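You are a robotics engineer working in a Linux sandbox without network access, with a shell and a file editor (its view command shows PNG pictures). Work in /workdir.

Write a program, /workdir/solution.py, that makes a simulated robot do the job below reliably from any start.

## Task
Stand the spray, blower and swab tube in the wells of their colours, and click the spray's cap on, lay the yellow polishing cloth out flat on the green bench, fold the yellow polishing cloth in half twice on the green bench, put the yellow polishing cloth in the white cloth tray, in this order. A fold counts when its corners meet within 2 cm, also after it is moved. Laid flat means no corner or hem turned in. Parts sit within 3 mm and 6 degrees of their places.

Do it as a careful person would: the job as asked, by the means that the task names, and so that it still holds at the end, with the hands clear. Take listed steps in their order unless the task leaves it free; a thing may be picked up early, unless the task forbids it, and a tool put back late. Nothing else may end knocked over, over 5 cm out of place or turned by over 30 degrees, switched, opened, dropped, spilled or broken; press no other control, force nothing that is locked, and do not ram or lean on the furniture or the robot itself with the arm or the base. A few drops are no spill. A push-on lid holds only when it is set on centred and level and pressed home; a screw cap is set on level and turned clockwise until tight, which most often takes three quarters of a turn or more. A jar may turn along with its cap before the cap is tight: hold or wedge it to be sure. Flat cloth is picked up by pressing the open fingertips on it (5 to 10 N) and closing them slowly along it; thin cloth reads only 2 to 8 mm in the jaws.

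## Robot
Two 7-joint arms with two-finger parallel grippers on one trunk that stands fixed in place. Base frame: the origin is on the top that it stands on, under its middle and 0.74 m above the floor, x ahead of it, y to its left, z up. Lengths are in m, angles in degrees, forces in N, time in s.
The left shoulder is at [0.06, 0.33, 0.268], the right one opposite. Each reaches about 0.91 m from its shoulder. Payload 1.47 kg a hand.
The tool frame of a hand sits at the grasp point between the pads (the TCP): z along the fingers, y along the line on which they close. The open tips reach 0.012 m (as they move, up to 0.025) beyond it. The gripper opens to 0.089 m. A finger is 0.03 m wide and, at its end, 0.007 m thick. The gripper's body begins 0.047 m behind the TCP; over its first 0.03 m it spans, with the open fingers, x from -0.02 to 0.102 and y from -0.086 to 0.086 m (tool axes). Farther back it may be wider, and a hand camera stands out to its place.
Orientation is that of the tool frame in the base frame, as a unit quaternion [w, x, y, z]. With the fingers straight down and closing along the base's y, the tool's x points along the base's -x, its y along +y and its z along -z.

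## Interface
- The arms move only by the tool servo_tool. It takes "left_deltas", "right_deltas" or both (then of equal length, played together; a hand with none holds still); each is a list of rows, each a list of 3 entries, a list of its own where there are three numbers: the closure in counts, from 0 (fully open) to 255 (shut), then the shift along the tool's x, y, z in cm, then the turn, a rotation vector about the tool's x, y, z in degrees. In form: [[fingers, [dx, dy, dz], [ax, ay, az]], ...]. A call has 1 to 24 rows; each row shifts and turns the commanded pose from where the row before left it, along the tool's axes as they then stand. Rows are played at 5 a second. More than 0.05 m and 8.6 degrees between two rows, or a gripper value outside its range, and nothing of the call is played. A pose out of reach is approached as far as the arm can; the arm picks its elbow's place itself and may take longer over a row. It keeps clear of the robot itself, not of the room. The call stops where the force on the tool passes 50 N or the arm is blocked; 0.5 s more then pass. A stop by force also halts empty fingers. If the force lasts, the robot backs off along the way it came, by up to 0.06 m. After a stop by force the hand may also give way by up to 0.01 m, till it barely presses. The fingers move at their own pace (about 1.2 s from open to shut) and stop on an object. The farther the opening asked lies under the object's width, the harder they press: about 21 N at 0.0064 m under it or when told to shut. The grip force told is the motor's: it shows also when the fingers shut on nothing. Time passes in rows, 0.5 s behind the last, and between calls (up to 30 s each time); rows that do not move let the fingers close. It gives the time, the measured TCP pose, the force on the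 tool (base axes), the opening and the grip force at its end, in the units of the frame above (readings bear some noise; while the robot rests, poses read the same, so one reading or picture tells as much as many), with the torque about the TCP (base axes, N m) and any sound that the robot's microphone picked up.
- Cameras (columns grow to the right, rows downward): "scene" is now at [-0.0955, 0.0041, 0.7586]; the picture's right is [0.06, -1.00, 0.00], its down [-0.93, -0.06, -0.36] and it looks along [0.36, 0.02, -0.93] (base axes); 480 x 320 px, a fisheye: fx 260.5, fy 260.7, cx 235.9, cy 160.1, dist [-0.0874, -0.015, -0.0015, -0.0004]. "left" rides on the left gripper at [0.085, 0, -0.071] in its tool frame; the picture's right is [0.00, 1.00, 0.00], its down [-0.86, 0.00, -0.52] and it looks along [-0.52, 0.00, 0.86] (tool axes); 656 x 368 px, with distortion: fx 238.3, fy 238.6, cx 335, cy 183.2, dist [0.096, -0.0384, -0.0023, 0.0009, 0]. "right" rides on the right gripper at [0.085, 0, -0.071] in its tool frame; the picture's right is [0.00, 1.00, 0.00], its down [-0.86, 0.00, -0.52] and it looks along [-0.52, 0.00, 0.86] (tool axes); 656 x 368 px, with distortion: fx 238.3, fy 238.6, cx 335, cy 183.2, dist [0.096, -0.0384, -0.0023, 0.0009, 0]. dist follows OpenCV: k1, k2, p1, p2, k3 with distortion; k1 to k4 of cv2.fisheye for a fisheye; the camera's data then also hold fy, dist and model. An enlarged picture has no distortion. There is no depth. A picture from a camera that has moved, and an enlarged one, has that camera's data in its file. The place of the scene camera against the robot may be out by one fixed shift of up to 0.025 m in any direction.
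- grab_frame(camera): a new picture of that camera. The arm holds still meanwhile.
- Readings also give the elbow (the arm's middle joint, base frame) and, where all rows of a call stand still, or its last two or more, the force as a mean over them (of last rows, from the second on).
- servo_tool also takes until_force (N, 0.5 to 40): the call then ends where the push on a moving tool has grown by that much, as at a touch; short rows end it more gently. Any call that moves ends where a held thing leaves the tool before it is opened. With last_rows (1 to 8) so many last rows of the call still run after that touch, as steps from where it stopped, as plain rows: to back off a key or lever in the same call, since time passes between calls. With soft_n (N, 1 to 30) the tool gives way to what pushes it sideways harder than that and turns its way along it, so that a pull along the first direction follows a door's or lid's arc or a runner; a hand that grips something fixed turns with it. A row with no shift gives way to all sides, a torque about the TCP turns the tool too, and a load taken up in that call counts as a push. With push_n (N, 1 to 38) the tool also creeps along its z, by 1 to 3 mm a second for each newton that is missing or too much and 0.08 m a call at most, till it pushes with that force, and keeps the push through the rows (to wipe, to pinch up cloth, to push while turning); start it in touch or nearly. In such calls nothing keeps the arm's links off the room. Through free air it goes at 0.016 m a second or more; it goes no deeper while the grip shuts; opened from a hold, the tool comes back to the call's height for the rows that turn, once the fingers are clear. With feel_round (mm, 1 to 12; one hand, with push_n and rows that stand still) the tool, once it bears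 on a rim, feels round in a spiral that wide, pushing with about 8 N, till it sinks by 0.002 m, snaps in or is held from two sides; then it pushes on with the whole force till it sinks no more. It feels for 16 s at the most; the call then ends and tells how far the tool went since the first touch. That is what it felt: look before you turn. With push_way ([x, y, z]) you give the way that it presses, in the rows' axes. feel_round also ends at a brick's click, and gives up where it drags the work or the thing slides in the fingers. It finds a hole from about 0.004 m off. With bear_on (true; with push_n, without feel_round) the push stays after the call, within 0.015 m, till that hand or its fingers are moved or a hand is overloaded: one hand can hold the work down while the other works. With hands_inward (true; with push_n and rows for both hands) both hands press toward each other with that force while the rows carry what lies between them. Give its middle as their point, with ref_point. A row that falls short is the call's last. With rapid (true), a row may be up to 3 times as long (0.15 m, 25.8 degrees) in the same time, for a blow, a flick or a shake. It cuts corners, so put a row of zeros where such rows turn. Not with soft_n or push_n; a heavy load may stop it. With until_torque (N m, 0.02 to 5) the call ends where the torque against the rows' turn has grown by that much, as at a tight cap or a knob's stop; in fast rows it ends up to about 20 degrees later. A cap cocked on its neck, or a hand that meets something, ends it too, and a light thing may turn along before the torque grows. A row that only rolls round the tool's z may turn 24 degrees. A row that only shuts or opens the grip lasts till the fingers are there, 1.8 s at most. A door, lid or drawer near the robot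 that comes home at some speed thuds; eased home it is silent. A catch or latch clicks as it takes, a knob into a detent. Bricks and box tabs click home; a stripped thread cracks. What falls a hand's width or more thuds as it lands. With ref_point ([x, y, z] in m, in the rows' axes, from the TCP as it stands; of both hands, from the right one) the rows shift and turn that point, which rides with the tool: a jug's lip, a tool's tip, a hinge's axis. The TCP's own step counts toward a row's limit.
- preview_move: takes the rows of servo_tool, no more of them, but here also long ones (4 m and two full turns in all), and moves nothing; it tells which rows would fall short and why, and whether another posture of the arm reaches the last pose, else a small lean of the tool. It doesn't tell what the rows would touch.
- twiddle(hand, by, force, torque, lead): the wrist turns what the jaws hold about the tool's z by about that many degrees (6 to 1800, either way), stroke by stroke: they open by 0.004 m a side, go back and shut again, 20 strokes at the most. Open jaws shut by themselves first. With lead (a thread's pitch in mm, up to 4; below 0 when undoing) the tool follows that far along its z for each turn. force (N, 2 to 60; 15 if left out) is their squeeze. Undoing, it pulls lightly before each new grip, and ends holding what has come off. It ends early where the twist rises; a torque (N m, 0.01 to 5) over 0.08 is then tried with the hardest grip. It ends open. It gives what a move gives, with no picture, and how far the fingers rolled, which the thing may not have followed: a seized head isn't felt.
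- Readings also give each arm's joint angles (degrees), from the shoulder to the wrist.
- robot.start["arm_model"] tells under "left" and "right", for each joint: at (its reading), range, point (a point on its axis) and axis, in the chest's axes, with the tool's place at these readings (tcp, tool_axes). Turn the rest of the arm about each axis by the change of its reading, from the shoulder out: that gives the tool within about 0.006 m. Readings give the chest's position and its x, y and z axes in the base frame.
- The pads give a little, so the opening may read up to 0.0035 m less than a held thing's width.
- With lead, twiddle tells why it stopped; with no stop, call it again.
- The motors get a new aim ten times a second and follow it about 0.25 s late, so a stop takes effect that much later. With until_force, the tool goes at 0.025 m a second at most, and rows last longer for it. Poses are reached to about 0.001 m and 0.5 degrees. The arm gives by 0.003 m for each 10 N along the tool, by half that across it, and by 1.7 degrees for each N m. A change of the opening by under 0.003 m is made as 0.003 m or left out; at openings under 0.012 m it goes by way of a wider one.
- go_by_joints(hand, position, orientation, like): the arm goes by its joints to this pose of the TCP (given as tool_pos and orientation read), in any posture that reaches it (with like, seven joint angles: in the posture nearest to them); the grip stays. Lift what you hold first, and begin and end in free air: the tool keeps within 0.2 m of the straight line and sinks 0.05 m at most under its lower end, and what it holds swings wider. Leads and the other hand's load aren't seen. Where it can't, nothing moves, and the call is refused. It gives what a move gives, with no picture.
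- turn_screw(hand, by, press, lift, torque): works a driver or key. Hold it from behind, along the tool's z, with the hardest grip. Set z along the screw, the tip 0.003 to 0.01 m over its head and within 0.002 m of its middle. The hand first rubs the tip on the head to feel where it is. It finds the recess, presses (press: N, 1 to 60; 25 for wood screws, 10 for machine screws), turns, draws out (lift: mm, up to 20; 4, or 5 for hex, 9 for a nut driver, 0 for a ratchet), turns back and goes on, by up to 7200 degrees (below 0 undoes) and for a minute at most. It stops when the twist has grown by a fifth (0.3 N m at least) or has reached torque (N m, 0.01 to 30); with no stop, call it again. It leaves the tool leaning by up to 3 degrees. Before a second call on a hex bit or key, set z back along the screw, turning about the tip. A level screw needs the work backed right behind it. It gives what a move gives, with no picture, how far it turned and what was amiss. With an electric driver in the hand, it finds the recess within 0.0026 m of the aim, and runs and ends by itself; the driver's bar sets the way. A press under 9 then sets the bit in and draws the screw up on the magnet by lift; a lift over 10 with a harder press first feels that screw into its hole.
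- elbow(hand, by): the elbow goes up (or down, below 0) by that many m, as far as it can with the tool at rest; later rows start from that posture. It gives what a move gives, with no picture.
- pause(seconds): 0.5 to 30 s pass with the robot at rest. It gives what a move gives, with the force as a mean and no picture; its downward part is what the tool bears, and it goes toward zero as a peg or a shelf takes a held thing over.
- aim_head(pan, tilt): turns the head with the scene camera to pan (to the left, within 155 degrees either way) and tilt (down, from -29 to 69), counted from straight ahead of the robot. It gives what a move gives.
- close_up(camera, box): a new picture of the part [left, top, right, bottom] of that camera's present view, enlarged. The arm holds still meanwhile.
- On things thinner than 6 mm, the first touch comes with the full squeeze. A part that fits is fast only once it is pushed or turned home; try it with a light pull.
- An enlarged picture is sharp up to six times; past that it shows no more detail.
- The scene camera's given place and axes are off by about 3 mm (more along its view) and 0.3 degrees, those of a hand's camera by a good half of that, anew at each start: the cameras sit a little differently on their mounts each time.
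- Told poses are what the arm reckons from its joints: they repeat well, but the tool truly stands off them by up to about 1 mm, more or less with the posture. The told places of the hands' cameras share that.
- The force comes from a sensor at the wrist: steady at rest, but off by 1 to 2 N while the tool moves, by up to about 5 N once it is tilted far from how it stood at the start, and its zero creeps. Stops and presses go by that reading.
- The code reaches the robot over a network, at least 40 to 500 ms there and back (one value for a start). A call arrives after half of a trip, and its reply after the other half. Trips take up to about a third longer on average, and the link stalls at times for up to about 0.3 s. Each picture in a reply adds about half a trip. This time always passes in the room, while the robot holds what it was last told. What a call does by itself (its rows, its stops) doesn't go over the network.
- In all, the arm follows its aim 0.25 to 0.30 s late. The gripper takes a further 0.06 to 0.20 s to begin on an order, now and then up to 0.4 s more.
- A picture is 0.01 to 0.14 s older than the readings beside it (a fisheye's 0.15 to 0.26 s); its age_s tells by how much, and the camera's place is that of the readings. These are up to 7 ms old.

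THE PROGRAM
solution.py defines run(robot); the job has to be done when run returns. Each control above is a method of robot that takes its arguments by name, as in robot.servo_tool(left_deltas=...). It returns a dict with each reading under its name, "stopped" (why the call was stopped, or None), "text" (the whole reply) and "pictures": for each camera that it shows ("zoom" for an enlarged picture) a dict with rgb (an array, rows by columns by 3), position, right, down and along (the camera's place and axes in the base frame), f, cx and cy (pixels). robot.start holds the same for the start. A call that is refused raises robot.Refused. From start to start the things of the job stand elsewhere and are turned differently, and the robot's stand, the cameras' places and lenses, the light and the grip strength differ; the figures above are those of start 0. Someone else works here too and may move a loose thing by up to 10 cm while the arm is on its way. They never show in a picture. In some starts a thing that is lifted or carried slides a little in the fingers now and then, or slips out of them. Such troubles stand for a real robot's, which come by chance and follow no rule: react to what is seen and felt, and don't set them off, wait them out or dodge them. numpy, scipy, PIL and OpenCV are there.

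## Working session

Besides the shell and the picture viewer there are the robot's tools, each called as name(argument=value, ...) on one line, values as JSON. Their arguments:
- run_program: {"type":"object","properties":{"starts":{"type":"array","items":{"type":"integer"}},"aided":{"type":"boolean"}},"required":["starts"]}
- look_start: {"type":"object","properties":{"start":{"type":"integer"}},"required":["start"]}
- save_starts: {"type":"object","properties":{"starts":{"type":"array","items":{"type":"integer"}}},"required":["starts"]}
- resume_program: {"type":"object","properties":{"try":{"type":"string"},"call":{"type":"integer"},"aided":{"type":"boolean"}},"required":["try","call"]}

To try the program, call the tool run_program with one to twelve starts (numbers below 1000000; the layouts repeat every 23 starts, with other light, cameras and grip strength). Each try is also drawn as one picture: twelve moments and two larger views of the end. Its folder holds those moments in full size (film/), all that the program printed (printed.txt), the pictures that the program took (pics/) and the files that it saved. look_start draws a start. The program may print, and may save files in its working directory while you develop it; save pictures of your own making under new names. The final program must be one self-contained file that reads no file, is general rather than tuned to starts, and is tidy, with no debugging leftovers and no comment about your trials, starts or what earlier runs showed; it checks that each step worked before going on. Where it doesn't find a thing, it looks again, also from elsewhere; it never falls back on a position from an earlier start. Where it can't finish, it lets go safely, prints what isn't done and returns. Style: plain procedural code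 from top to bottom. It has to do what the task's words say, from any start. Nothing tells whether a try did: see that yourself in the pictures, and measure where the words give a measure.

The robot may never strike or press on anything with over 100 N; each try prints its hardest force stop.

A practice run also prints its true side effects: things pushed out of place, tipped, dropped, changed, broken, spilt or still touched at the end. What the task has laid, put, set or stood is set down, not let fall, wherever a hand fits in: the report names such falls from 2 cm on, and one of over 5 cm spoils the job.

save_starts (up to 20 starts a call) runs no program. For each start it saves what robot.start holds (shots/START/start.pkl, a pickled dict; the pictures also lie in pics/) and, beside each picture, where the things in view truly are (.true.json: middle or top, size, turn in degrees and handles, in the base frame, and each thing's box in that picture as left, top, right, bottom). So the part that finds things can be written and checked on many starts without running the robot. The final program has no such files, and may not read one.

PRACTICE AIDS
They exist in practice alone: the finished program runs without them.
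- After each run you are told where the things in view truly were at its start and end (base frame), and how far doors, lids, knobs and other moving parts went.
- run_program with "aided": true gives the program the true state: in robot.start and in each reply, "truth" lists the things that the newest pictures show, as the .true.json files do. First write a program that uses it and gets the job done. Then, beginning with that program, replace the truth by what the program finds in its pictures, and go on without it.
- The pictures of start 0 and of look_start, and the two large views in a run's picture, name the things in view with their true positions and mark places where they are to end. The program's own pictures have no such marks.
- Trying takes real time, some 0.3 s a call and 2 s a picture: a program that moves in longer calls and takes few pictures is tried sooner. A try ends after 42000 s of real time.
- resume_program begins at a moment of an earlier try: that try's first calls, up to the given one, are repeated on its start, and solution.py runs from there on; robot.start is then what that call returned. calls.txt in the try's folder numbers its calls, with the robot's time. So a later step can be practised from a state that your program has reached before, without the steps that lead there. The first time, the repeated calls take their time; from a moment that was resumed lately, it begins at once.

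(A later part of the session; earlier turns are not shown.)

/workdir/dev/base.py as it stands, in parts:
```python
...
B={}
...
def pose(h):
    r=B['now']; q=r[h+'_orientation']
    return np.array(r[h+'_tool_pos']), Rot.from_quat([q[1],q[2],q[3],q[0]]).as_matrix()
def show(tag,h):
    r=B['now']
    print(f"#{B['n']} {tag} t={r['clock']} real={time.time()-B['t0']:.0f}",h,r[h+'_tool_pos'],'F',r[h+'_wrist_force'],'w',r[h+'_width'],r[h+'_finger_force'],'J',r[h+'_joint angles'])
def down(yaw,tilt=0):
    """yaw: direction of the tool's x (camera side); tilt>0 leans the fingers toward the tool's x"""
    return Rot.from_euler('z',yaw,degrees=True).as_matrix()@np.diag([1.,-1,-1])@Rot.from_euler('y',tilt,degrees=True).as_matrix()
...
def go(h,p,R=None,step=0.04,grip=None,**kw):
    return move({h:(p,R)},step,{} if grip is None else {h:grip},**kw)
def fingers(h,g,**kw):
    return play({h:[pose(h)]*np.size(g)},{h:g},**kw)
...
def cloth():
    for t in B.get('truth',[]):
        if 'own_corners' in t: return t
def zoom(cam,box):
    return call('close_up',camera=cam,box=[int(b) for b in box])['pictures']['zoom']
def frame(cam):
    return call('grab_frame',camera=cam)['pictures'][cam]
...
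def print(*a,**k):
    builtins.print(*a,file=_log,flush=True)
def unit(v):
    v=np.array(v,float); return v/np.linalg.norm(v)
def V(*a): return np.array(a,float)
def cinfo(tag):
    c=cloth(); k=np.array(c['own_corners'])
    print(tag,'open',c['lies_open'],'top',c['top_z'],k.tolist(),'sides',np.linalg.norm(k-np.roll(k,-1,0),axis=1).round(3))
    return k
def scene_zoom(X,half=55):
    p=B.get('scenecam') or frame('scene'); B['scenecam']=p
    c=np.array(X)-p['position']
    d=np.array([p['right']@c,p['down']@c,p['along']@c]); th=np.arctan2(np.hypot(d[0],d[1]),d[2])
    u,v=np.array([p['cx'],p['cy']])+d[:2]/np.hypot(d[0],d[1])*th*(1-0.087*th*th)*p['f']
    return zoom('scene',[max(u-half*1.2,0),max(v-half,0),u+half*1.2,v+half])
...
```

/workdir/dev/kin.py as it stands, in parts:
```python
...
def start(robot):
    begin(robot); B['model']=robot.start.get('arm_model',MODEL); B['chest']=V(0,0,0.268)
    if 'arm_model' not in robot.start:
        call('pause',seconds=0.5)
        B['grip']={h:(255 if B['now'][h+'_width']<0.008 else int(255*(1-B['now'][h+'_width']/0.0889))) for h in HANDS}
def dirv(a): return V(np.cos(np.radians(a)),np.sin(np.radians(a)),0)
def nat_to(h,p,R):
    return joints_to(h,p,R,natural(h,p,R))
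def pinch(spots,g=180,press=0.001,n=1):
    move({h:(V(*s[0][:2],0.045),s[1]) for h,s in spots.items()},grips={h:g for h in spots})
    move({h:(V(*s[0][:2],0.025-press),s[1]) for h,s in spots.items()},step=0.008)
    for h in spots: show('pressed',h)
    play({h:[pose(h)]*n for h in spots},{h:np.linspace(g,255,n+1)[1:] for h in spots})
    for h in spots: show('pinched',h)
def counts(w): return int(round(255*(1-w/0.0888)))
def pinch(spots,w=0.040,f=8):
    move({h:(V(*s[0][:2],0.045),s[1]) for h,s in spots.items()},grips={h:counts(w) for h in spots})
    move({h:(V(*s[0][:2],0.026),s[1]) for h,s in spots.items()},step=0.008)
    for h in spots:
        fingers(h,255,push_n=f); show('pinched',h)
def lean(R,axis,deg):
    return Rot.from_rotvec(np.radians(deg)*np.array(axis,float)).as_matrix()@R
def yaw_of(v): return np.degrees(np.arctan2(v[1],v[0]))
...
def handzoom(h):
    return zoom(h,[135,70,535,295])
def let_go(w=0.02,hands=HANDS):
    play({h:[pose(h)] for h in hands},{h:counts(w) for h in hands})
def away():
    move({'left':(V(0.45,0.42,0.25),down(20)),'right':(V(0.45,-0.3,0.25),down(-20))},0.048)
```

```bash
cd /workdir && cat dev/e8.py && cat dev/model.py | head -c 3000 && cat runs/013_start10/calls.txt | tail -50
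```

```text
def run(robot):
    start(robot)
    scene_zoom([0.35,0.08,0],60); k=cinfo('start')
    u=unit((k[2]-k[1])*[1,1,0]); v=V(u[1],-u[0],0); yaw=yaw_of(v)
    Rl,Rr=down(yaw),down(yaw+180)
    pl=k[1]+u*0.008-v*0.015; pr=k[0]+u*0.008+v*0.015
    nat_to('left',V(*pl[:2],0.12),Rl); nat_to('right',V(*pr[:2],0.12),Rr)
    pinch({'left':(pl,Rl),'right':(pr,Rr)})
    y=0.075; half=0.122
    move(pair([0.45,y],90,0.2,half)); move(pair([0.35,y],90,0.42,half,30)); move(pair([0.19,y],90,0.40,half,45),0.03); show('a','left'); cinfo('hang')
    move(pair([0.54,y],90,0.06,half,15),0.025); cinfo('b'); move(pair([0.575,y],90,0.033,half,0),0.02); cinfo('b')
    let_go(); handzoom('left'); handzoom('right')
    move(pair([0.585,y],90,0.07,half,0),0.01); handzoom('left'); handzoom('right')
    away(); scene_zoom([0.38,0.08,0],60); k=cinfo('flat')
    # fold 1
    pl=(k[1]+k[2])/2; pr=(k[0]+k[3])/2; yaw=yaw_of(pl-pr); c=(pl+pr)/2; half=np.linalg.norm((pl-pr)[:2])/2-0.015
    g=pair(c,yaw,0.08,half); move(g); pinch({h:(g[h][0],g[h][1]) for h in HANDS})
    move(pair(c,yaw,0.06,half),0.02); handzoom('left'); handzoom('right')
    move(pair(c,yaw,0.23,half),0.03); scene_zoom([0.38,0.08,0.1],60); cinfo('hang')
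    d=dirv(45); s=V(0.29,0.04,0)
    move(pair(s,135,0.22,half)); cinfo('hang'); move(pair(s+d*0.19,135,0.06,half),0.025); cinfo('b'); move(pair(s+d*0.23,135,0.034,half),0.02); cinfo('b')
    let_go(0.025); handzoom('left'); handzoom('right'); move(pair(s+d*0.235,135,0.08,half),0.01)
    away(); scene_zoom([0.38,0.12,0],50); k=cinfo('fold1'); print(cloth())
MODEL={'left': {'at': [26.54, 4.27, 10.66, 96.83, -0.83, 78.92, -142.67], 'range': [[-175.0, 175.0], [-116.0, 118.0], [-175.0, 175.0], [-3.0, 181.0], [-175.0, 175.0], [-95.0, 178.0], [-175.0, 175.0]], 'point': [[0.06, 0.33, 0.0], [0.06, 0.33, 0.0], [0.0795, 0.3203, 0.2922], [0.1212, 0.2886, 0.2884], [0.401, 0.0766, 0.299], [0.401, 0.0766, 0.299], [0.4615, 0.0305, 0.202]], 'axis': [[0.0, 0.0, -1.0], [0.4468, 0.8946, 0.0], [-0.0666, 0.0333, -0.9972], [0.6041, 0.7968, -0.0138], [-0.7806, 0.5951, 0.1912], [0.6064, 0.7952, 0.0004], [-0.0011, 0.0003, 1.0]], 'slides': [False, False, False, False, False, False, False], 'tcp': [0.4617, 0.0305, 0.0522], 'tool_axes': [[-1.0, 0.0, -0.0011], [0.0, 1.0, -0.0003], [0.0011, -0.0003, -1.0]]}, 'right': {'at': [-58.24, -22.32, 45.51, 125.89, 16.64, 70.96, 159.47], 'range': [[-175.0, 175.0], [-116.0, 118.0], [-175.0, 175.0], [-3.0, 181.0], [-175.0, 175.0], [-95.0, 178.0], [-175.0, 175.0]], 'point': [[0.06, -0.33, 0.0], [0.06, -0.33, 0.0], [0.0014, -0.2354, 0.2711], [0.0512, -0.2446, 0.2851], [0.3848, -0.3459, 0.2434], [0.3848, -0.3459, 0.2434], [0.4559, -0.3726, 0.1463]], 'axis': [[0.0, 0.0, 1.0], [0.8502, 0.5264, 0.0], [-0.1999, 0.3229, 0.9251], [0.2485, 0.93, -0.2709], [0.8851, -0.3316, -0.3266], [0.3508, 0.9365, -0.0003], [-0.0005, -0.0001, -1.0]], 'slides': [False, False, False, False, False, False, False], 'tcp': [0.4559, -0.3726, -0.0035], 'tool_axes': [[-1.0, 0.0001, 0.0005], [0.0001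, 1.0, -0.0001], [-0.0005, -0.0001, -1.0]]}}
70 107.7 s servo_tool
71 107.8 s grab_frame
72 107.9 s grab_frame
73 109.5 s servo_tool
74 109.6 s grab_frame
75 109.7 s grab_frame
76 112.0 s servo_tool
77 115.9 s go_by_joints
78 119.6 s go_by_joints
79 119.7 s close_up
80 119.9 s grab_frame
81 120.0 s close_up
82 123.7 s go_by_joints
83 127.0 s go_by_joints
84 128.1 s servo_tool
85 129.3 s servo_tool
86 131.2 s servo_tool
87 132.8 s servo_tool
88 135.2 s servo_tool
89 137.3 s servo_tool
90 139.1 s servo_tool
91 144.6 s servo_tool
92 146.6 s servo_tool
93 147.8 s servo_tool
94 147.9 s close_up
95 148.0 s close_up
96 149.5 s servo_tool
97 149.6 s close_up
98 149.7 s close_up
99 153.0 s servo_tool
100 153.1 s close_up
101 156.5 s servo_tool
102 157.8 s servo_tool
103 159.1 s servo_tool
104 162.5 s servo_tool
105 164.7 s servo_tool
106 165.9 s servo_tool
107 165.9 s close_up
108 166.1 s close_up
109 168.0 s servo_tool
110 168.1 s close_up
111 170.7 s servo_tool
112 173.3 s servo_tool
113 174.7 s servo_tool
114 176.1 s servo_tool
115 176.2 s close_up
116 176.3 s close_up
117 178.0 s servo_tool
118 181.8 s servo_tool
119 181.8 s close_up
```

View /workdir/start0/pics/000_scene.png

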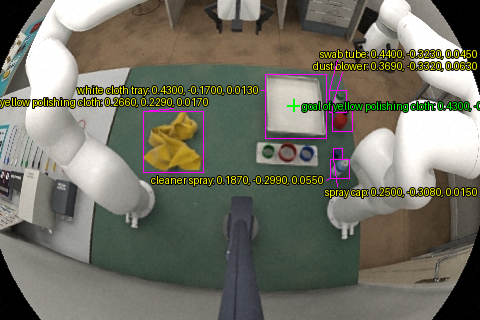

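```bash
cd /workdir && cat runs/013_start10/log.txt && ls runs/013_start10/pics && cat start0/pics/000_scene.json && cat shots/0/pics/*scene*.true.json | head -c 5000; cat dev/see.sh dev/mont.py dev/mk.sh
```

```text
start open 0.94 top 0.021 [[0.513, -0.101, 0.005], [0.535, 0.18, 0.005], [0.177, 0.214, 0.015], [0.216, -0.063, 0.003]] sides [0.282 0.36  0.28  0.299]
#7 pinched t=131.2 real=16 left [0.5274, 0.1653, 0.0264] F [-1.7, 0.4, 7.6] w 0.0024 27.0 J [18.9, 23.5, 0.6, 122.9, -0.8, 33.5, 105.1]
#8 pinched t=132.8 real=22 right [0.5082, -0.0833, 0.0264] F [-2.3, -0.2, 8.7] w 0.0024 27.2 J [28.9, 25.9, -0.1, 119.1, 0.0, 34.9, 124.0]
#11 a t=139.1 real=54 left [0.1896, 0.1971, 0.3994] F [0.1, -0.2, -0.4] w 0.0024 26.8 J [19.8, -24.1, 0.8, 116.1, 19.1, 129.3, 117.3]
hang open 0.11 top 0.394 [[0.18, -0.057, 0.392], [0.179, 0.206, 0.388], [0.156, 0.222, 0.044], [0.147, -0.067, 0.046]] sides [0.263 0.345 0.289 0.348]
b open 0.92 top 0.052 [[0.533, -0.058, 0.046], [0.536, 0.204, 0.045], [0.21, 0.223, 0.014], [0.196, -0.067, 0.006]] sides [0.262 0.328 0.29  0.339]
b open 0.95 top 0.025 [[0.574, -0.058, 0.02], [0.575, 0.207, 0.018], [0.239, 0.22, 0.014], [0.233, -0.073, 0.006]] sides [0.265 0.336 0.293 0.342]
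flat open 0.99 top 0.015 [[0.599, -0.068, 0.011], [0.6, 0.21, 0.009], [0.239, 0.22, 0.014], [0.233, -0.073, 0.006]] sides [0.278 0.361 0.293 0.366]
#25 pinched t=162.5 real=130 left [0.4202, 0.1992, 0.0264] F [-1.0, -0.6, 6.4] w 0.0024 27.0 J [7.5, 8.0, 11.9, 147.3, -4.8, 24.6, 113.1]
#26 pinched t=164.7 real=142 right [0.4179, -0.0538, 0.0262] F [-0.7, -0.5, 9.3] w 0.0024 26.6 J [26.0, 17.9, 11.2, 132.7, -7.1, 29.7, 133.3]
hang open 0.07 top 0.22 [[0.431, -0.071, 0.036], [0.427, 0.214, 0.035], [0.41, 0.222, 0.041], [0.401, -0.068, 0.04]] sides [0.285 0.02  0.29  0.03 ]
STOP servo_tool stopped in row 6 (left hand): the arm was blocked (upper arm on something outside); the commanded pose is now the measured one
hang open 0.09 top 0.212 [[0.411, -0.063, 0.028], [0.256, 0.172, 0.026], [0.232, 0.166, 0.029], [0.386, -0.08, 0.032]] sides [0.282 0.025 0.29  0.03 ]
b open 0.45 top 0.05 [[0.419, -0.033, 0.001], [0.236, 0.178, 0.001], [0.215, 0.177, 0.013], [0.409, -0.035, 0.014]] sides [0.279 0.024 0.287 0.017]
b open 0.49 top 0.024 [[0.442, -0.017, 0.001], [0.25, 0.187, 0.001], [0.236, 0.193, 0.021], [0.435, -0.018, 0.015]] sides [0.28  0.025 0.29  0.016]
fold1 open 0.5 top 0.02 [[0.442, -0.017, 0.001], [0.251, 0.188, 0.001], [0.236, 0.194, 0.02], [0.435, -0.018, 0.015]] sides [0.28  0.025 0.291 0.016]
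{'name': 'yellow polishing cloth', 'centre': [0.394, 0.147, 0.003], 'corners': [[0.562, 0.109, 0.014], [0.351, 0.308, 0.007], [0.236, 0.194, 0.02], [0.435, -0.018, 0.015]], 'top_z': 0.02, 'own_corners': [[0.442, -0.017, 0.001], [0.251, 0.188, 0.001], [0.236, 0.194, 0.02], [0.435, -0.018, 0.015]], 'lies_open': 0.5}
100_zoom.json
100_zoom.png
101_scene.json
101_scene.png
102_zoom.json
102_zoom.png
118_zoom.json
118_zoom.png
119_zoom.json
119_zoom.png
121_zoom.json
121_zoom.png
122_zoom.json
122_zoom.png
125_zoom.json
125_zoom.png
133_zoom.json
133_zoom.png
134_zoom.json
134_zoom.png
136_zoom.json
136_zoom.png
142_zoom.json
142_zoom.png
143_zoom.json
143_zoom.png
146_zoom.json
146_zoom.png
{"position": [-0.0955, 0.0041, 0.7586], "right": [0.0635, -0.998, 0.0], "down": [-0.9316, -0.0592, -0.3587], "along": [0.358, 0.0228, -0.9335], "f": 260.5, "cx": 235.9, "cy": 160.1, "fy": 260.7, "dist": [-0.0874, -0.015, -0.0015, -0.0004], "model": "fisheye", "age_s": 0.22}{"time_s": 0.0, "things": [{"name": "cleaner spray", "centre": [0.187, -0.299, 0.055], "size": [0.034, 0.034, 0.11], "yaw": -18.0, "tilt": 0, "foot_top_z": [0.0, 0.11], "box": [330, 159, 349, 178]}, {"name": "dust blower", "centre": [0.369, -0.332, 0.063], "size": [0.046, 0.046, 0.125], "yaw": -144.0, "tilt": 0, "foot_top_z": [0.0, 0.125], "box": [332, 105, 352, 131]}, {"name": "swab tube", "centre": [0.44, -0.323, 0.045], "size": [0.03, 0.03, 0.09], "yaw": -63.0, "tilt": 0, "foot_top_z": [0.0, 0.09], "box": [329, 90, 346, 112]}, {"name": "spray cap", "centre": [0.25, -0.308, 0.015], "size": [0.027, 0.027, 0.03], "yaw": 83.0, "tilt": 0, "foot_top_z": [0.0, 0.03], "box": [333, 148, 342, 159]}, {"name": "yellow polishing cloth", "centre": [0.266, 0.229, 0.017], "corners": [[0.375, 0.208, 0.018], [0.296, 0.308, 0.031], [0.203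, 0.335, 0.002], [0.173, 0.137, 0.001]], "top_z": 0.059, "own_corners": [[0.305, 0.191, 0.001], [0.375, 0.208, 0.018], [0.203, 0.335, 0.002], [0.173, 0.137, 0.001]], "lies_open": 0.25, "box": [143, 111, 203, 172]}, {"name": "green bench", "top": [0.21, 0.05, 0.0], "size": [0.86, 0.78], "yaw": 90.0}, {"name": "white cloth tray", "top": [0.43, -0.17, 0.004], "size": [0.192, 0.232], "yaw": 90.0}, {"name": "white cloth tray", "centre": [0.43, -0.17, 0.013], "size": [0.2, 0.24, 0.025], "yaw": 90.0, "tilt": 0, "foot_top_z": [0.0, 0.025], "box": [265, 74, 326, 138]}]}# see.sh rundir cols width
cd /workdir; cut -c1-190 $1/log.txt; python3 dev/mont.py out/m.png $2 $3 $(ls $1/pics/*.png | grep -v -e /000 -e scene | awk -F/ -v n=${4:-0} '{split($NF,a,"_"); if (a[1]+0>n) print}')
import sys, cv2, numpy as np
def mont(files, out, cols=2, w=None):
    ims=[cv2.imread(f) for f in files]
    if w: ims=[cv2.resize(i,(w,int(i.shape[0]*w/i.shape[1])),interpolation=cv2.INTER_AREA) for i in ims]
    for i,f in zip(ims,files): cv2.putText(i,'/'.join(f.split('/')[-1:])[:-4],(4,14),0,0.45,(255,255,0),1)
    H=max(i.shape[0] for i in ims); W=max(i.shape[1] for i in ims)
    rows=(len(ims)+cols-1)//cols
    o=np.zeros((rows*H,cols*W,3),np.uint8)
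    for k,i in enumerate(ims): o[k//cols*H:k//cols*H+i.shape[0],k%cols*W:k%cols*W+i.shape[1]]=i
    cv2.imwrite(out,o)
if __name__=='__main__':
    mont(sys.argv[4:],sys.argv[1],int(sys.argv[2]),int(sys.argv[3]))
cat /workdir/dev/base.py /workdir/dev/model.py /workdir/dev/kin.py "$@" > /workdir/solution.py
```

```bash
cd /workdir && cat >> dev/kin.py <<'EOF'
def spread(tag):
    k=np.array(cloth()['own_corners']); d=np.linalg.norm(k[:,None]-k[None],axis=2); d2=np.linalg.norm((k[:,None]-k[None])[...,:2],axis=2)
    print(tag,'spread3d',d.max().round(3),'2d',d2.max().round(3),'z',k[:,2],'outline',cloth()['corners'])
def same(c,yaw,z,half,tilt=0):
    e=dirv(yaw)
    return {h:(V(c[0],c[1],z)+s*e*half,lean(down(yaw),e,tilt)) for h,s in (('left',1),('right',-1))}
EOF
cat > dev/e9.py <<'EOF'
def run(robot):
    start(robot)
    scene_zoom([0.38,0.12,0],50); k=cinfo('start'); o=np.array(cloth()['corners'])
    c=o.mean(0); along=unit(((k[1]+k[2])-(k[0]+k[3]))*[1,1,0]); mid=k.mean(0)
    across=V(along[1],-along[0],0)
    c=mid+across*((c-mid)@across)
    yaw=yaw_of(across); print('c',c,'yaw',yaw)
    h='left'; R=down(yaw)
    nat_to(h,V(*c[:2],0.1),R); pinch({h:(c,R)},0.045)
    go(h,V(*c[:2],0.07),step=0.02); handzoom(h)
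    go(h,V(*c[:2],0.19),step=0.02); scene_zoom([0.38,0.12,0.1],45); cinfo('hang'); spread('hang')
    s=V(0.32,0.12,0); e=dirv(90)
    go(h,V(*s[:2],0.19),lean(down(90),e,30)); scene_zoom([0.33,0.12,0.1],45); cinfo('hang')
    go(h,V(s[0]+0.15,s[1],0.055),lean(down(90),e,30),step=0.02); go(h,V(s[0]+0.19,s[1],0.034),lean(down(90),e,20),step=0.02); cinfo('b')
    let_go(0.025,[h]); handzoom(h); go(h,V(s[0]+0.20,s[1],0.08),step=0.01)
    away(); scene_zoom([0.42,0.12,0],35); k=cinfo('fold2'); spread('fold2')
EOF
sh dev/mk.sh dev/e9.py
```

```text
(no output)
```

resume_program(try="runs/013_start10", call=119, aided=true)

```text
start 10: the program ran to its end; ended at 208 s after 19 calls; force stops 0; side effects: none; picture: runs/014_start10/film.png
truly, at the start (base frame, m): cleaner spray middle [0.314, -0.363, 0.055], turned -36.0 degrees; dust blower middle [0.551, -0.38, 0.063], turned -41.0 degrees; swab tube middle [0.482, -0.378, 0.045], turned -113.0 degrees; spray cap middle [0.38, -0.385, 0.015], turned -95.0 degrees; yellow polishing cloth middle [0.341, 0.171, 0.017], its own corners [[0.399, 0.141, 0.001], [0.453, 0.197, 0.004], [0.281, 0.252, 0.001], [0.294, 0.036, 0.002]], 26% lying open; green bench top [0.21, 0.0, 0.0], turned 90.0 degrees; white cloth tray top [0.43, -0.22, 0.004], turned 90.0 degrees; white cloth tray middle [0.43, -0.22, 0.013], turned 90.0 degrees
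truly, at the end (base frame, m): cleaner spray middle [0.314, -0.363, 0.055], turned -36.0 degrees; dust blower middle [0.551, -0.38, 0.063], turned -41.0 degrees; swab tube middle [0.482, -0.378, 0.045], turned -113.0 degrees; spray cap middle [0.38, -0.385, 0.015], turned -95.0 degrees; yellow polishing cloth middle [0.44, 0.118, 0.01], its own corners [[0.39, 0.041, 0.001], [0.375, 0.045, 0.011], [0.369, 0.032, 0.018], [0.397, 0.093, 0.007]], 25% lying open; green bench top [0.21, 0.0, 0.0], turned 90.0 degrees; white cloth tray top [0.43, -0.22, 0.004], turned 90.0 degrees; white cloth tray middle [0.43, -0.22, 0.013], turned 90.0 degrees; red test lead middle [0.258, 0.61, 0.003]; red plug middle [0.131, 0.584, 0.006], turned 90.0 degrees; yellow test lead middle [0.258, 0.726, 0.003]
```

```bash
cd /workdir && sh dev/see.sh runs/014_start10 3 440 146
```

```text
start open 0.5 top 0.02 [[0.442, -0.017, 0.001], [0.251, 0.188, 0.001], [0.236, 0.194, 0.02], [0.435, -0.018, 0.015]] sides [0.28  0.025 0.291 0.016]
c [0.401  0.1429 0.0092] yaw 43.08375562750363
#6 pinched t=192.5 real=30 left [0.4016, 0.1431, 0.027] F [-1.2, 1.1, 8.1] w 0.006 6.7 J [24.0, 8.7, 4.5, 145.8, -2.1, 25.7, 73.5]
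hang open 0.08 top 0.179 [[0.354, 0.092, 0.022], [0.347, 0.101, 0.034], [0.326, 0.102, 0.034], [0.376, 0.082, 0.027]] sides [0.017 0.021 0.054 0.025]
hang spread3d 0.054 2d 0.054 z [0.022 0.034 0.034 0.027] outline [[0.476, 0.191, 0.031], [0.438, 0.223, 0.159], [0.326, 0.102, 0.034], [0.365, 0.062, 0.155]]
hang open 0.09 top 0.181 [[0.313, 0.069, 0.02], [0.303, 0.062, 0.034], [0.296, 0.048, 0.037], [0.334, 0.081, 0.023]] sides [0.019 0.016 0.052 0.024]
b open 0.24 top 0.031 [[0.391, 0.041, 0.001], [0.375, 0.045, 0.012], [0.37, 0.032, 0.019], [0.397, 0.093, 0.007]] sides [0.02  0.016 0.068 0.053]
fold2 open 0.25 top 0.03 [[0.39, 0.041, 0.001], [0.375, 0.045, 0.011], [0.369, 0.032, 0.018], [0.397, 0.093, 0.007]] sides [0.018 0.016 0.068 0.053]
fold2 spread3d 0.068 2d 0.067 z [0.001 0.011 0.018 0.007] outline [[0.508, 0.026, 0.013], [0.509, 0.211, 0.01], [0.37, 0.197, 0.014], [0.369, 0.032, 0.018]]
```

View /workdir/out/m.png

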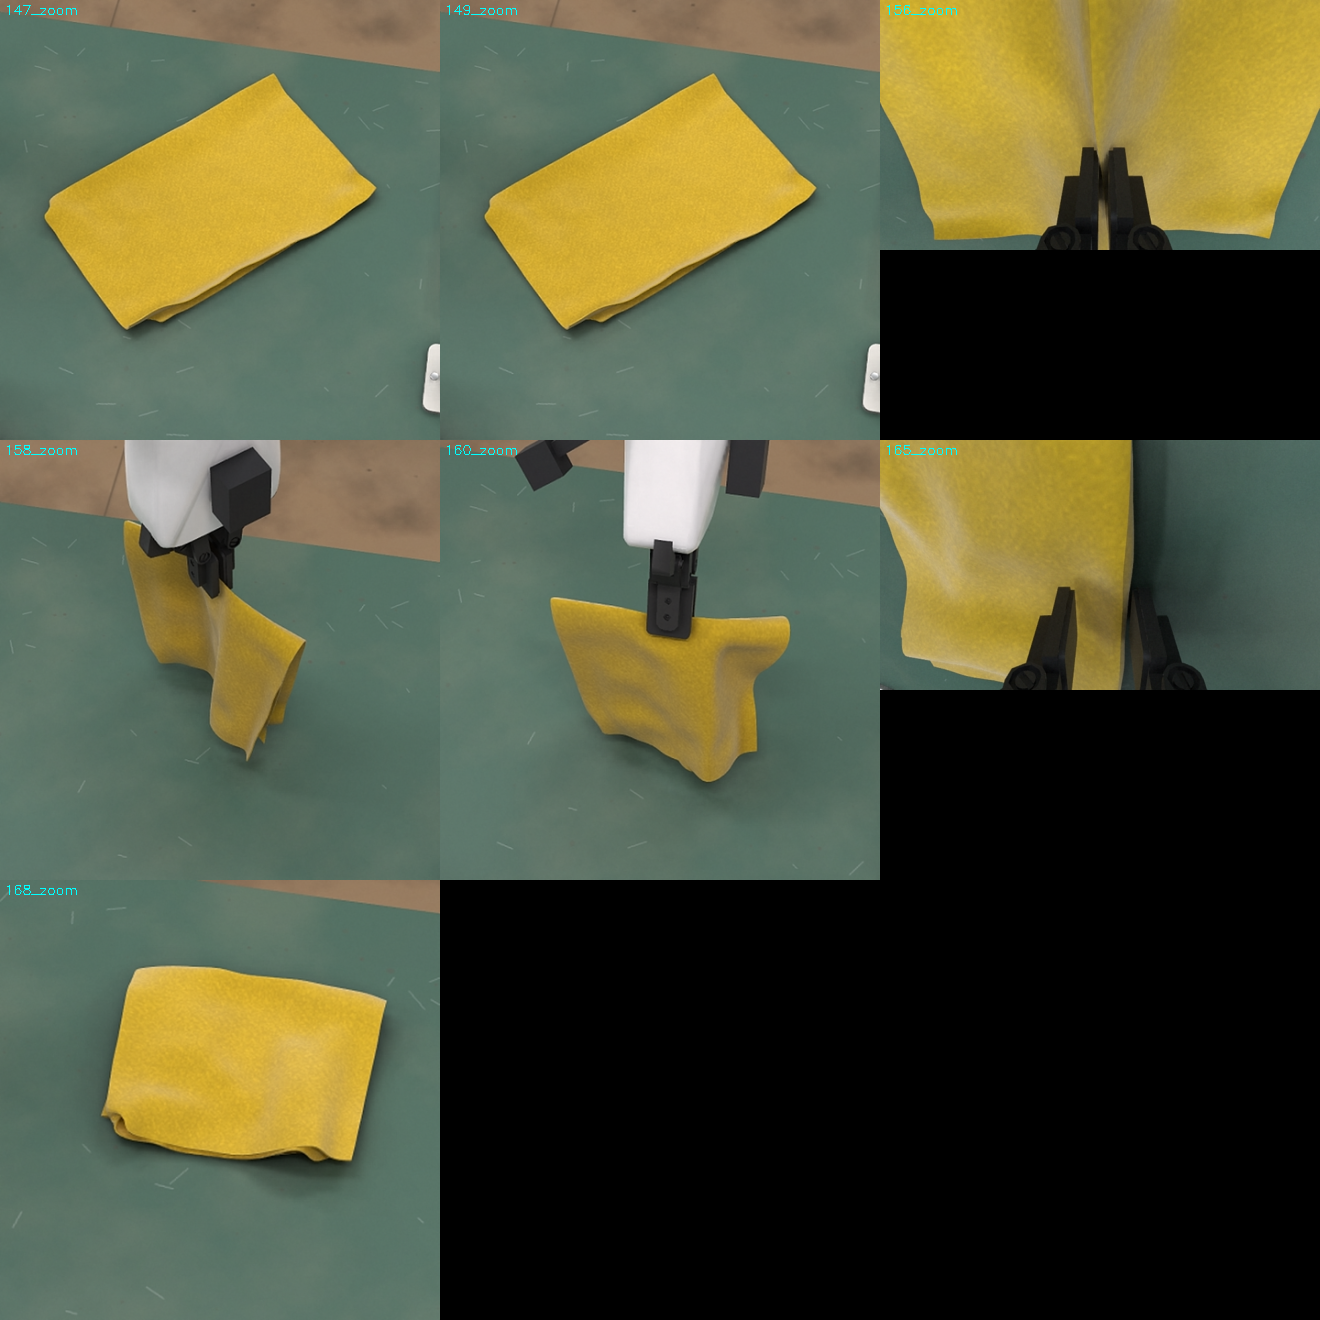

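```bash
cd /workdir
ls runs/006_start0/pics; python3 dev/mont.py out/m.png 2 700 $(ls runs/006_start0/pics/*.png | grep -v /000 | tail -3) $(ls runs/006_start3/pics/*.png | grep -v /000 | tail -3)
python3 - <<'EOF'
import json,glob,numpy as np
for s in range(23):
    t=json.load(open(glob.glob(f'/workdir/shots/{s}/pics/*scene*.true.json')[0]))['things']
    d={}
    for x in t:
        d.setdefault(x['name'],x)
    f=lambda n: (d[n]['centre'][:2] if n in d else None)
    print(s,'bench',d['green bench']['top'][:2],'spray',f('cleaner spray'),'blower',f('dust blower'),'swab',f('swab tube'),'cap',f('spray cap'),'cloth',f('yellow polishing cloth'),[x['size'] for x in t if x['name'] in('cleaner spray','dust blower','swab tube','spray cap')] if s<2 else '')
EOF
```

```text
000_left.json
000_left.png
000_right.json
000_right.png
000_scene.json
000_scene.png
005_scene.json
005_scene.png
006_zoom.json
006_zoom.png
007_zoom.json
007_zoom.png
008_zoom.json
008_zoom.png
009_right.json
009_right.png
0 bench [0.21, 0.05] spray [0.187, -0.299] blower [0.369, -0.332] swab [0.44, -0.323] cap [0.25, -0.308] cloth [0.266, 0.229] [[0.034, 0.034, 0.11], [0.046, 0.046, 0.125], [0.03, 0.03, 0.09], [0.027, 0.027, 0.03]]
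1 bench [0.21, 0.05] spray [0.275, -0.362] blower [0.118, -0.224] swab [0.587, -0.326] cap [0.51, -0.358] cloth [0.262, 0.199] [[0.034, 0.034, 0.11], [0.046, 0.046, 0.125], [0.03, 0.03, 0.09], [0.027, 0.027, 0.03]]
2 bench [0.21, 0.0] spray [0.204, -0.392] blower [0.295, -0.39] swab [0.532, -0.383] cap [0.069, -0.17] cloth [0.242, 0.122] 
3 bench [0.21, 0.0] spray [0.374, -0.37] blower [0.547, -0.373] swab [0.453, -0.38] cap [0.191, -0.333] cloth [0.308, 0.209] 
4 bench [0.21, 0.0] spray [0.206, -0.367] blower [0.444, -0.379] swab [0.188, -0.285] cap [0.548, -0.372] cloth [0.316, 0.126] 
5 bench [0.21, 0.05] spray [0.353, -0.315] blower [0.189, -0.307] swab [0.276, -0.327] cap [0.097, -0.135] cloth [0.328, 0.218] 
6 bench [0.21, 0.0] spray None blower [0.415, -0.375] swab [0.543, -0.376] cap [0.154, -0.214] cloth [0.298, 0.138] 
7 bench [0.16, -0.05] spray [0.221, -0.389] blower [0.318, -0.434] swab [0.41, -0.426] cap [0.473, -0.419] cloth [0.186, 0.088] 
8 bench [0.21, 0.05] spray [0.206, -0.312] blower [0.328, -0.324] swab [0.465, -0.325] cap [0.138, -0.251] cloth [0.368, 0.213] 
9 bench [0.16, 0.0] spray [0.203, -0.342] blower [0.344, -0.393] swab [0.261, -0.39] cap [0.014, -0.199] cloth [0.216, 0.13] 
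10 bench [0.21, 0.0] spray [0.314, -0.363] blower [0.551, -0.38] swab [0.482, -0.378] cap [0.38, -0.385] cloth [0.341, 0.171] 
11 bench [0.21, 0.0] spray [0.148, -0.198] blower [0.388, -0.385] swab [0.521, -0.367] cap [0.249, -0.336] cloth [0.281, 0.202] 
12 bench [0.21, 0.05] spray [0.241, -0.262] blower [0.027, -0.126] swab [0.388, -0.328] cap [0.553, -0.341] cloth [0.362, 0.184] 
13 bench [0.21, 0.0] spray [0.143, -0.244] blower [0.244, -0.405] swab [0.5, -0.373] cap [0.353, -0.387] cloth [0.266, 0.172] 
14 bench [0.21, 0.0] spray [0.127, -0.211] blower [0.343, -0.366] swab [0.248, -0.36] cap [0.407, -0.37] cloth [0.314, 0.152] 
15 bench [0.21, 0.0] spray [0.407, -0.381] blower [0.265, -0.335] swab [0.572, -0.363] cap [0.152, -0.19] cloth [0.319, 0.168] 
16 bench [0.21, 0.0] spray None blower [0.412, -0.403] swab [0.547, -0.364] cap [0.135, -0.233] cloth [0.25, 0.196] 
17 bench [0.21, 0.0] spray [0.101, -0.21] blower [0.357, -0.373] swab [0.201, -0.371] cap [0.261, -0.353] cloth [0.283, 0.134] 
18 bench [0.21, -0.05] spray [0.188, -0.338] blower [0.473, -0.451] swab [0.31, -0.411] cap [0.243, -0.44] cloth [0.316, 0.202] 
19 bench [0.21, 0.05] spray [0.1, -0.163] blower [0.336, -0.329] swab [0.531, -0.327] cap [0.187, -0.33] cloth [0.355, 0.182] 
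20 bench [0.21, 0.0] spray [0.547, -0.374] blower [0.441, -0.376] swab [0.255, -0.393] cap [0.327, -0.358] cloth [0.281, 0.141] 
21 bench [0.21, 0.0] spray [0.315, -0.373] blower [0.145, -0.223] swab [0.537, -0.401] cap [0.206, -0.355] cloth [0.302, 0.193] 
22 bench [0.21, 0.0] spray [0.569, -0.364] blower [0.422, -0.403] swab [0.178, -0.277] cap [0.501, -0.374] cloth [0.297, 0.14] 
```

View /workdir/out/m.png

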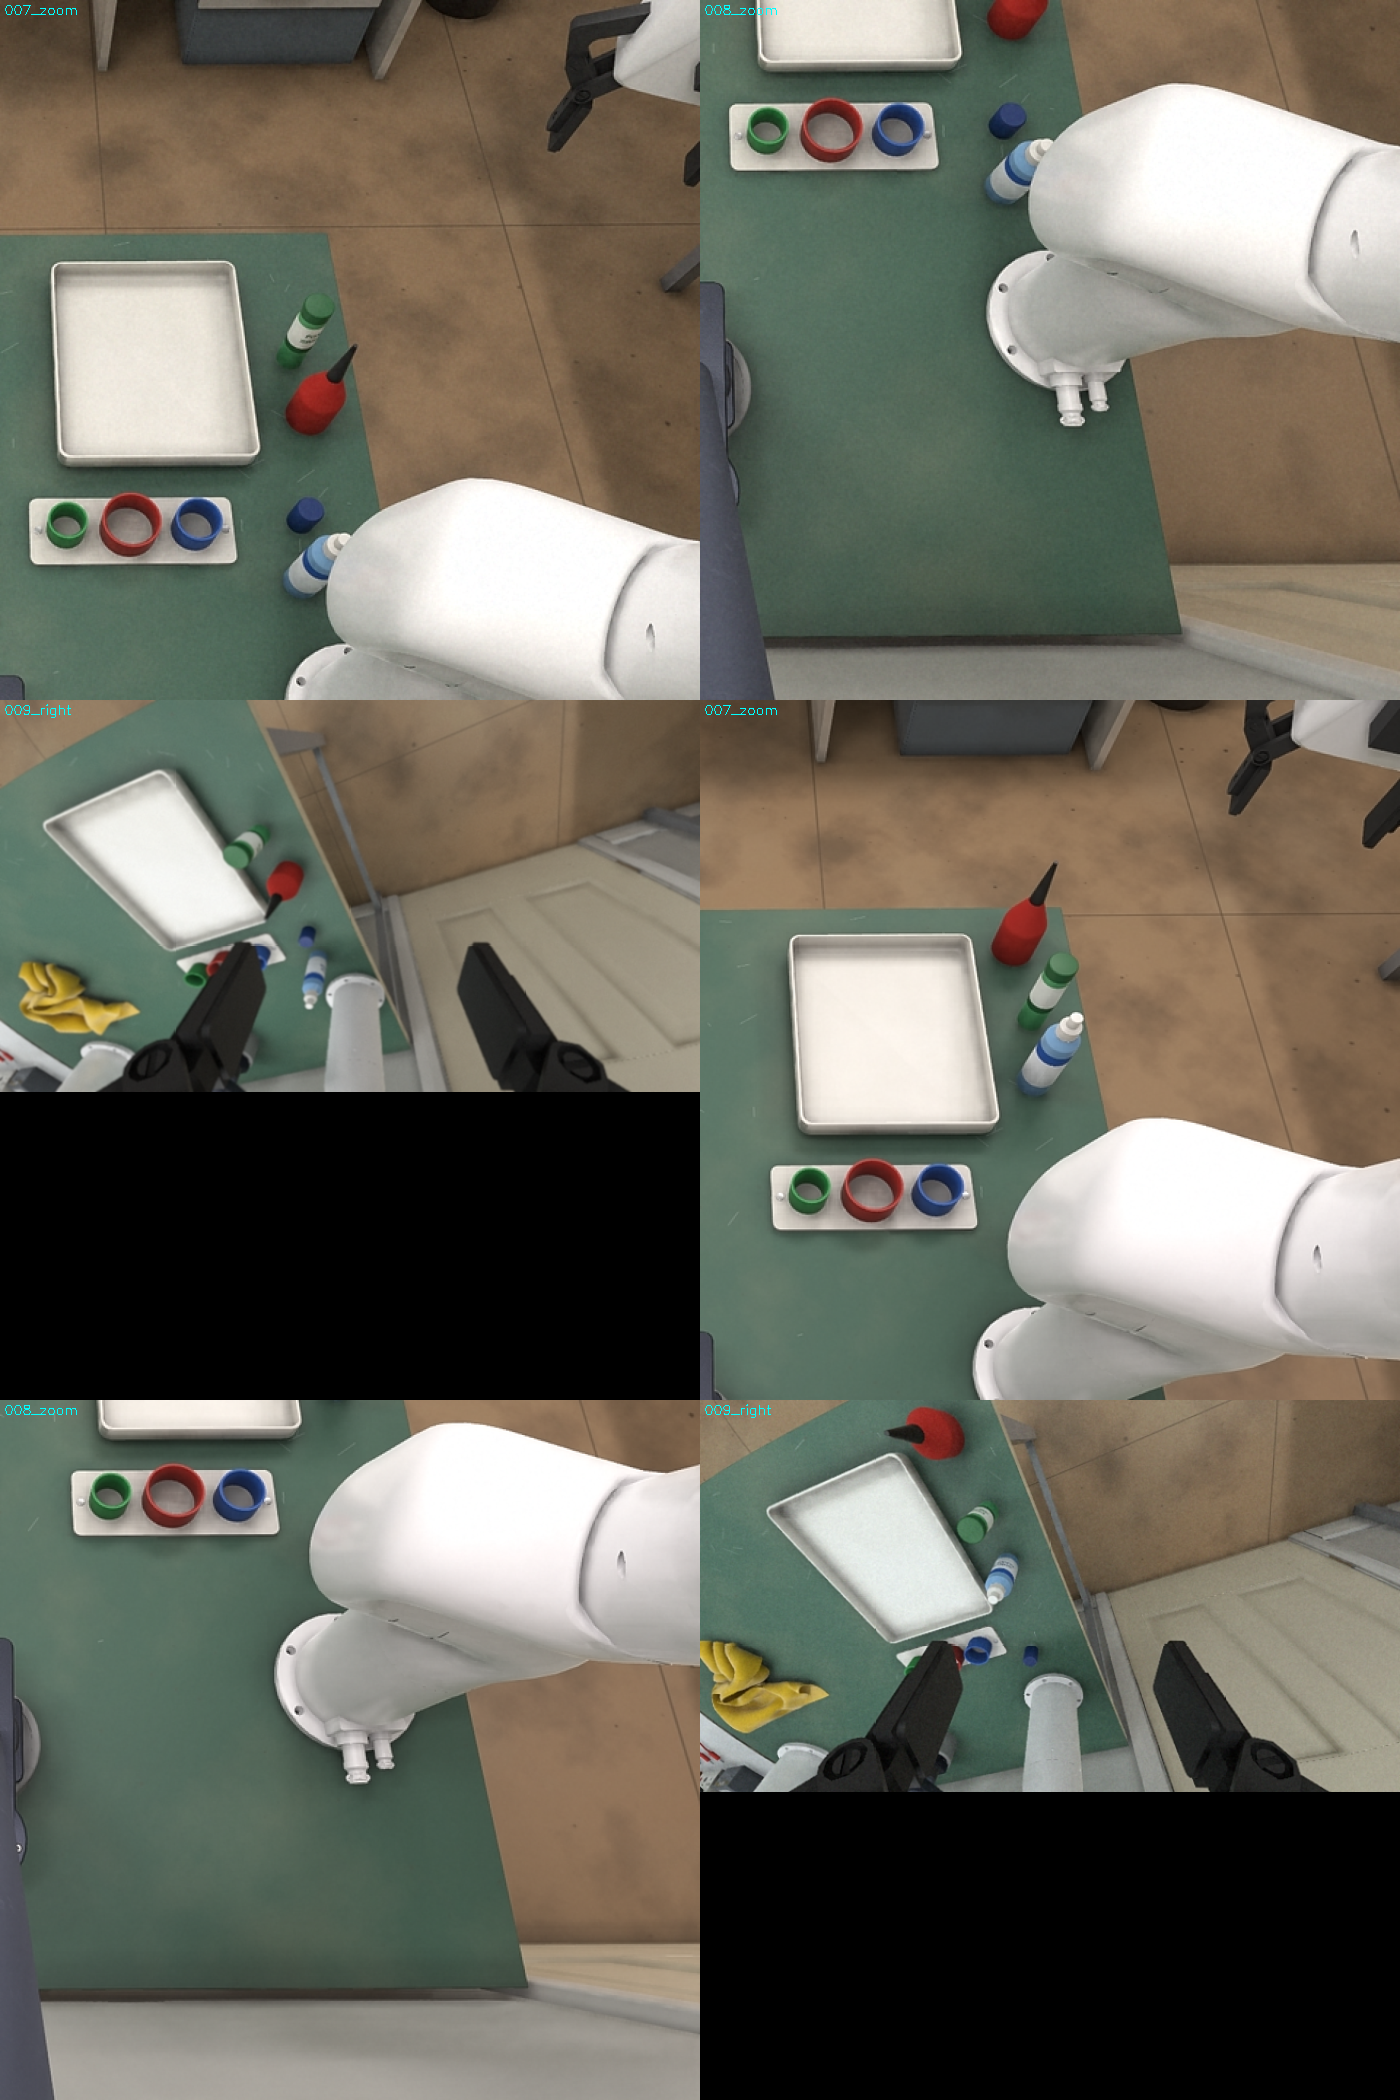

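```bash
cd /workdir && cat > dev/e10.py <<'EOF'
def run(robot):
    start(robot); out=[]
    def snap(h,box=None):
        p=frame(h) if box is None else zoom(h,box); out.append((h,p,pose(h),B['now'][h+'_width'])); return p
    nat_to('left',V(0.45,0.42,0.25),down(20))
    h='right'
    nat_to(h,V(0.30,-0.17,0.16),down(0,0)); snap(h); snap(h,[200,100,470,290])
    go(h,V(0.25,-0.17,0.14),down(90,30)); snap(h); snap(h,[200,40,470,300]); show('a',h)
    go(h,V(0.30,-0.17,0.16),down(0,0))
    go(h,V(0.33,-0.17,0.12),down(0,-30)); snap(h); snap(h,[200,60,470,260]); show('b',h)
    go(h,V(0.40,-0.17,0.16),down(45,0));go(h,V(0.40,-0.22,0.10),down(90,-30)); snap(h); snap(h,[200,40,470,260]); show('c',h)
    go(h,V(0.40,-0.17,0.2),down(45,0));go(h,V(0.33,-0.24,0.13),down(40,-35)); snap(h); snap(h,[200,40,470,260]); show('d',h)
    # the right gripper seen from the left hand
    go(h,V(0.45,-0.15,0.25),down(0,0))
    nat_to('left',V(0.45,0.2,0.33),down(90,-58)); snap('left'); snap('left',[200,0,470,270])
    go(h,V(0.45,-0.15,0.25),down(90,0)); snap('left'); snap('left',[200,0,470,270])
    fingers(h,counts(0.04)); snap('left',[200,0,470,270])
    pickle.dump(out,open('out.pkl','wb'))
EOF
sh dev/mk.sh dev/e10.py
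```

```text
(no output)
```

run_program(starts=[0], aided=true)

```text
start 0: the program ran to its end; ended at 33 s after 28 calls; force stops 0; side effects: none; picture: runs/015_start0/film.png
truly, at the start (base frame, m): cleaner spray middle [0.187, -0.299, 0.055], turned -18.0 degrees; dust blower middle [0.369, -0.332, 0.063], turned -144.0 degrees; swab tube middle [0.44, -0.323, 0.045], turned -63.0 degrees; spray cap middle [0.25, -0.308, 0.015], turned 83.0 degrees; yellow polishing cloth middle [0.266, 0.229, 0.017], its own corners [[0.305, 0.191, 0.001], [0.375, 0.208, 0.018], [0.203, 0.335, 0.002], [0.173, 0.137, 0.001]], 25% lying open; green bench top [0.21, 0.05, 0.0], turned 90.0 degrees; white cloth tray top [0.43, -0.17, 0.004], turned 90.0 degrees; white cloth tray middle [0.43, -0.17, 0.013], turned 90.0 degrees
truly, at the end (base frame, m): cleaner spray middle [0.187, -0.299, 0.055], turned -18.0 degrees; dust blower middle [0.369, -0.332, 0.063], turned -144.0 degrees; swab tube middle [0.44, -0.323, 0.045], turned -63.0 degrees; spray cap middle [0.25, -0.308, 0.015], turned 83.0 degrees; yellow polishing cloth middle [0.266, 0.229, 0.017], its own corners [[0.305, 0.191, 0.001], [0.375, 0.208, 0.018], [0.203, 0.335, 0.002], [0.173, 0.137, 0.001]], 25% lying open; green bench top [0.21, 0.05, 0.0], turned 90.0 degrees; white cloth tray top [0.43, -0.17, 0.004], turned 90.0 degrees; white cloth tray middle [0.43, -0.17, 0.013], turned 90.0 degrees
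```

```bash
cd /workdir && cat runs/015_start0/log.txt; python3 dev/mont.py out/m.png 3 620 $(ls runs/015_start0/pics/*zoom.png); cat $(ls runs/015_start0/pics/*zoom.json | head -1)
```

```text
#7 a t=10.4 real=8 right [0.2511, -0.1699, 0.1404] F [0.7, 0.1, 0.0] w 0.0888 0.1 J [46.7, -63.6, -41.3, 179.7, -11.9, 44.7, -60.9]
#11 b t=15.1 real=12 right [0.3303, -0.1707, 0.1204] F [0.1, -0.3, -0.8] w 0.0888 0.0 J [29.6, 1.5, -7.1, 133.7, 11.9, 72.9, 16.0]
#15 c t=19.4 real=16 right [0.4007, -0.2192, 0.0998] F [-0.4, -0.5, -0.4] w 0.0888 0.0 J [33.6, 2.8, -1.8, 137.6, -29.1, 59.8, -38.9]
#19 d t=23.4 real=19 right [0.3302, -0.2397, 0.1304] F [0.0, -0.5, -1.2] w 0.0888 0.0 J [31.6, 1.3, -6.3, 133.2, -8.3, 79.9, -10.8]
{"position": [0.3847, -0.1692, 0.2309], "right": [0.0029, -1.0, 0.0014], "down": [-0.8564, -0.0018, 0.5163], "along": [-0.5163, -0.0027, -0.8564], "f": 474.9, "cx": 328.3, "cy": 163.3, "age_s": 0.035}
```

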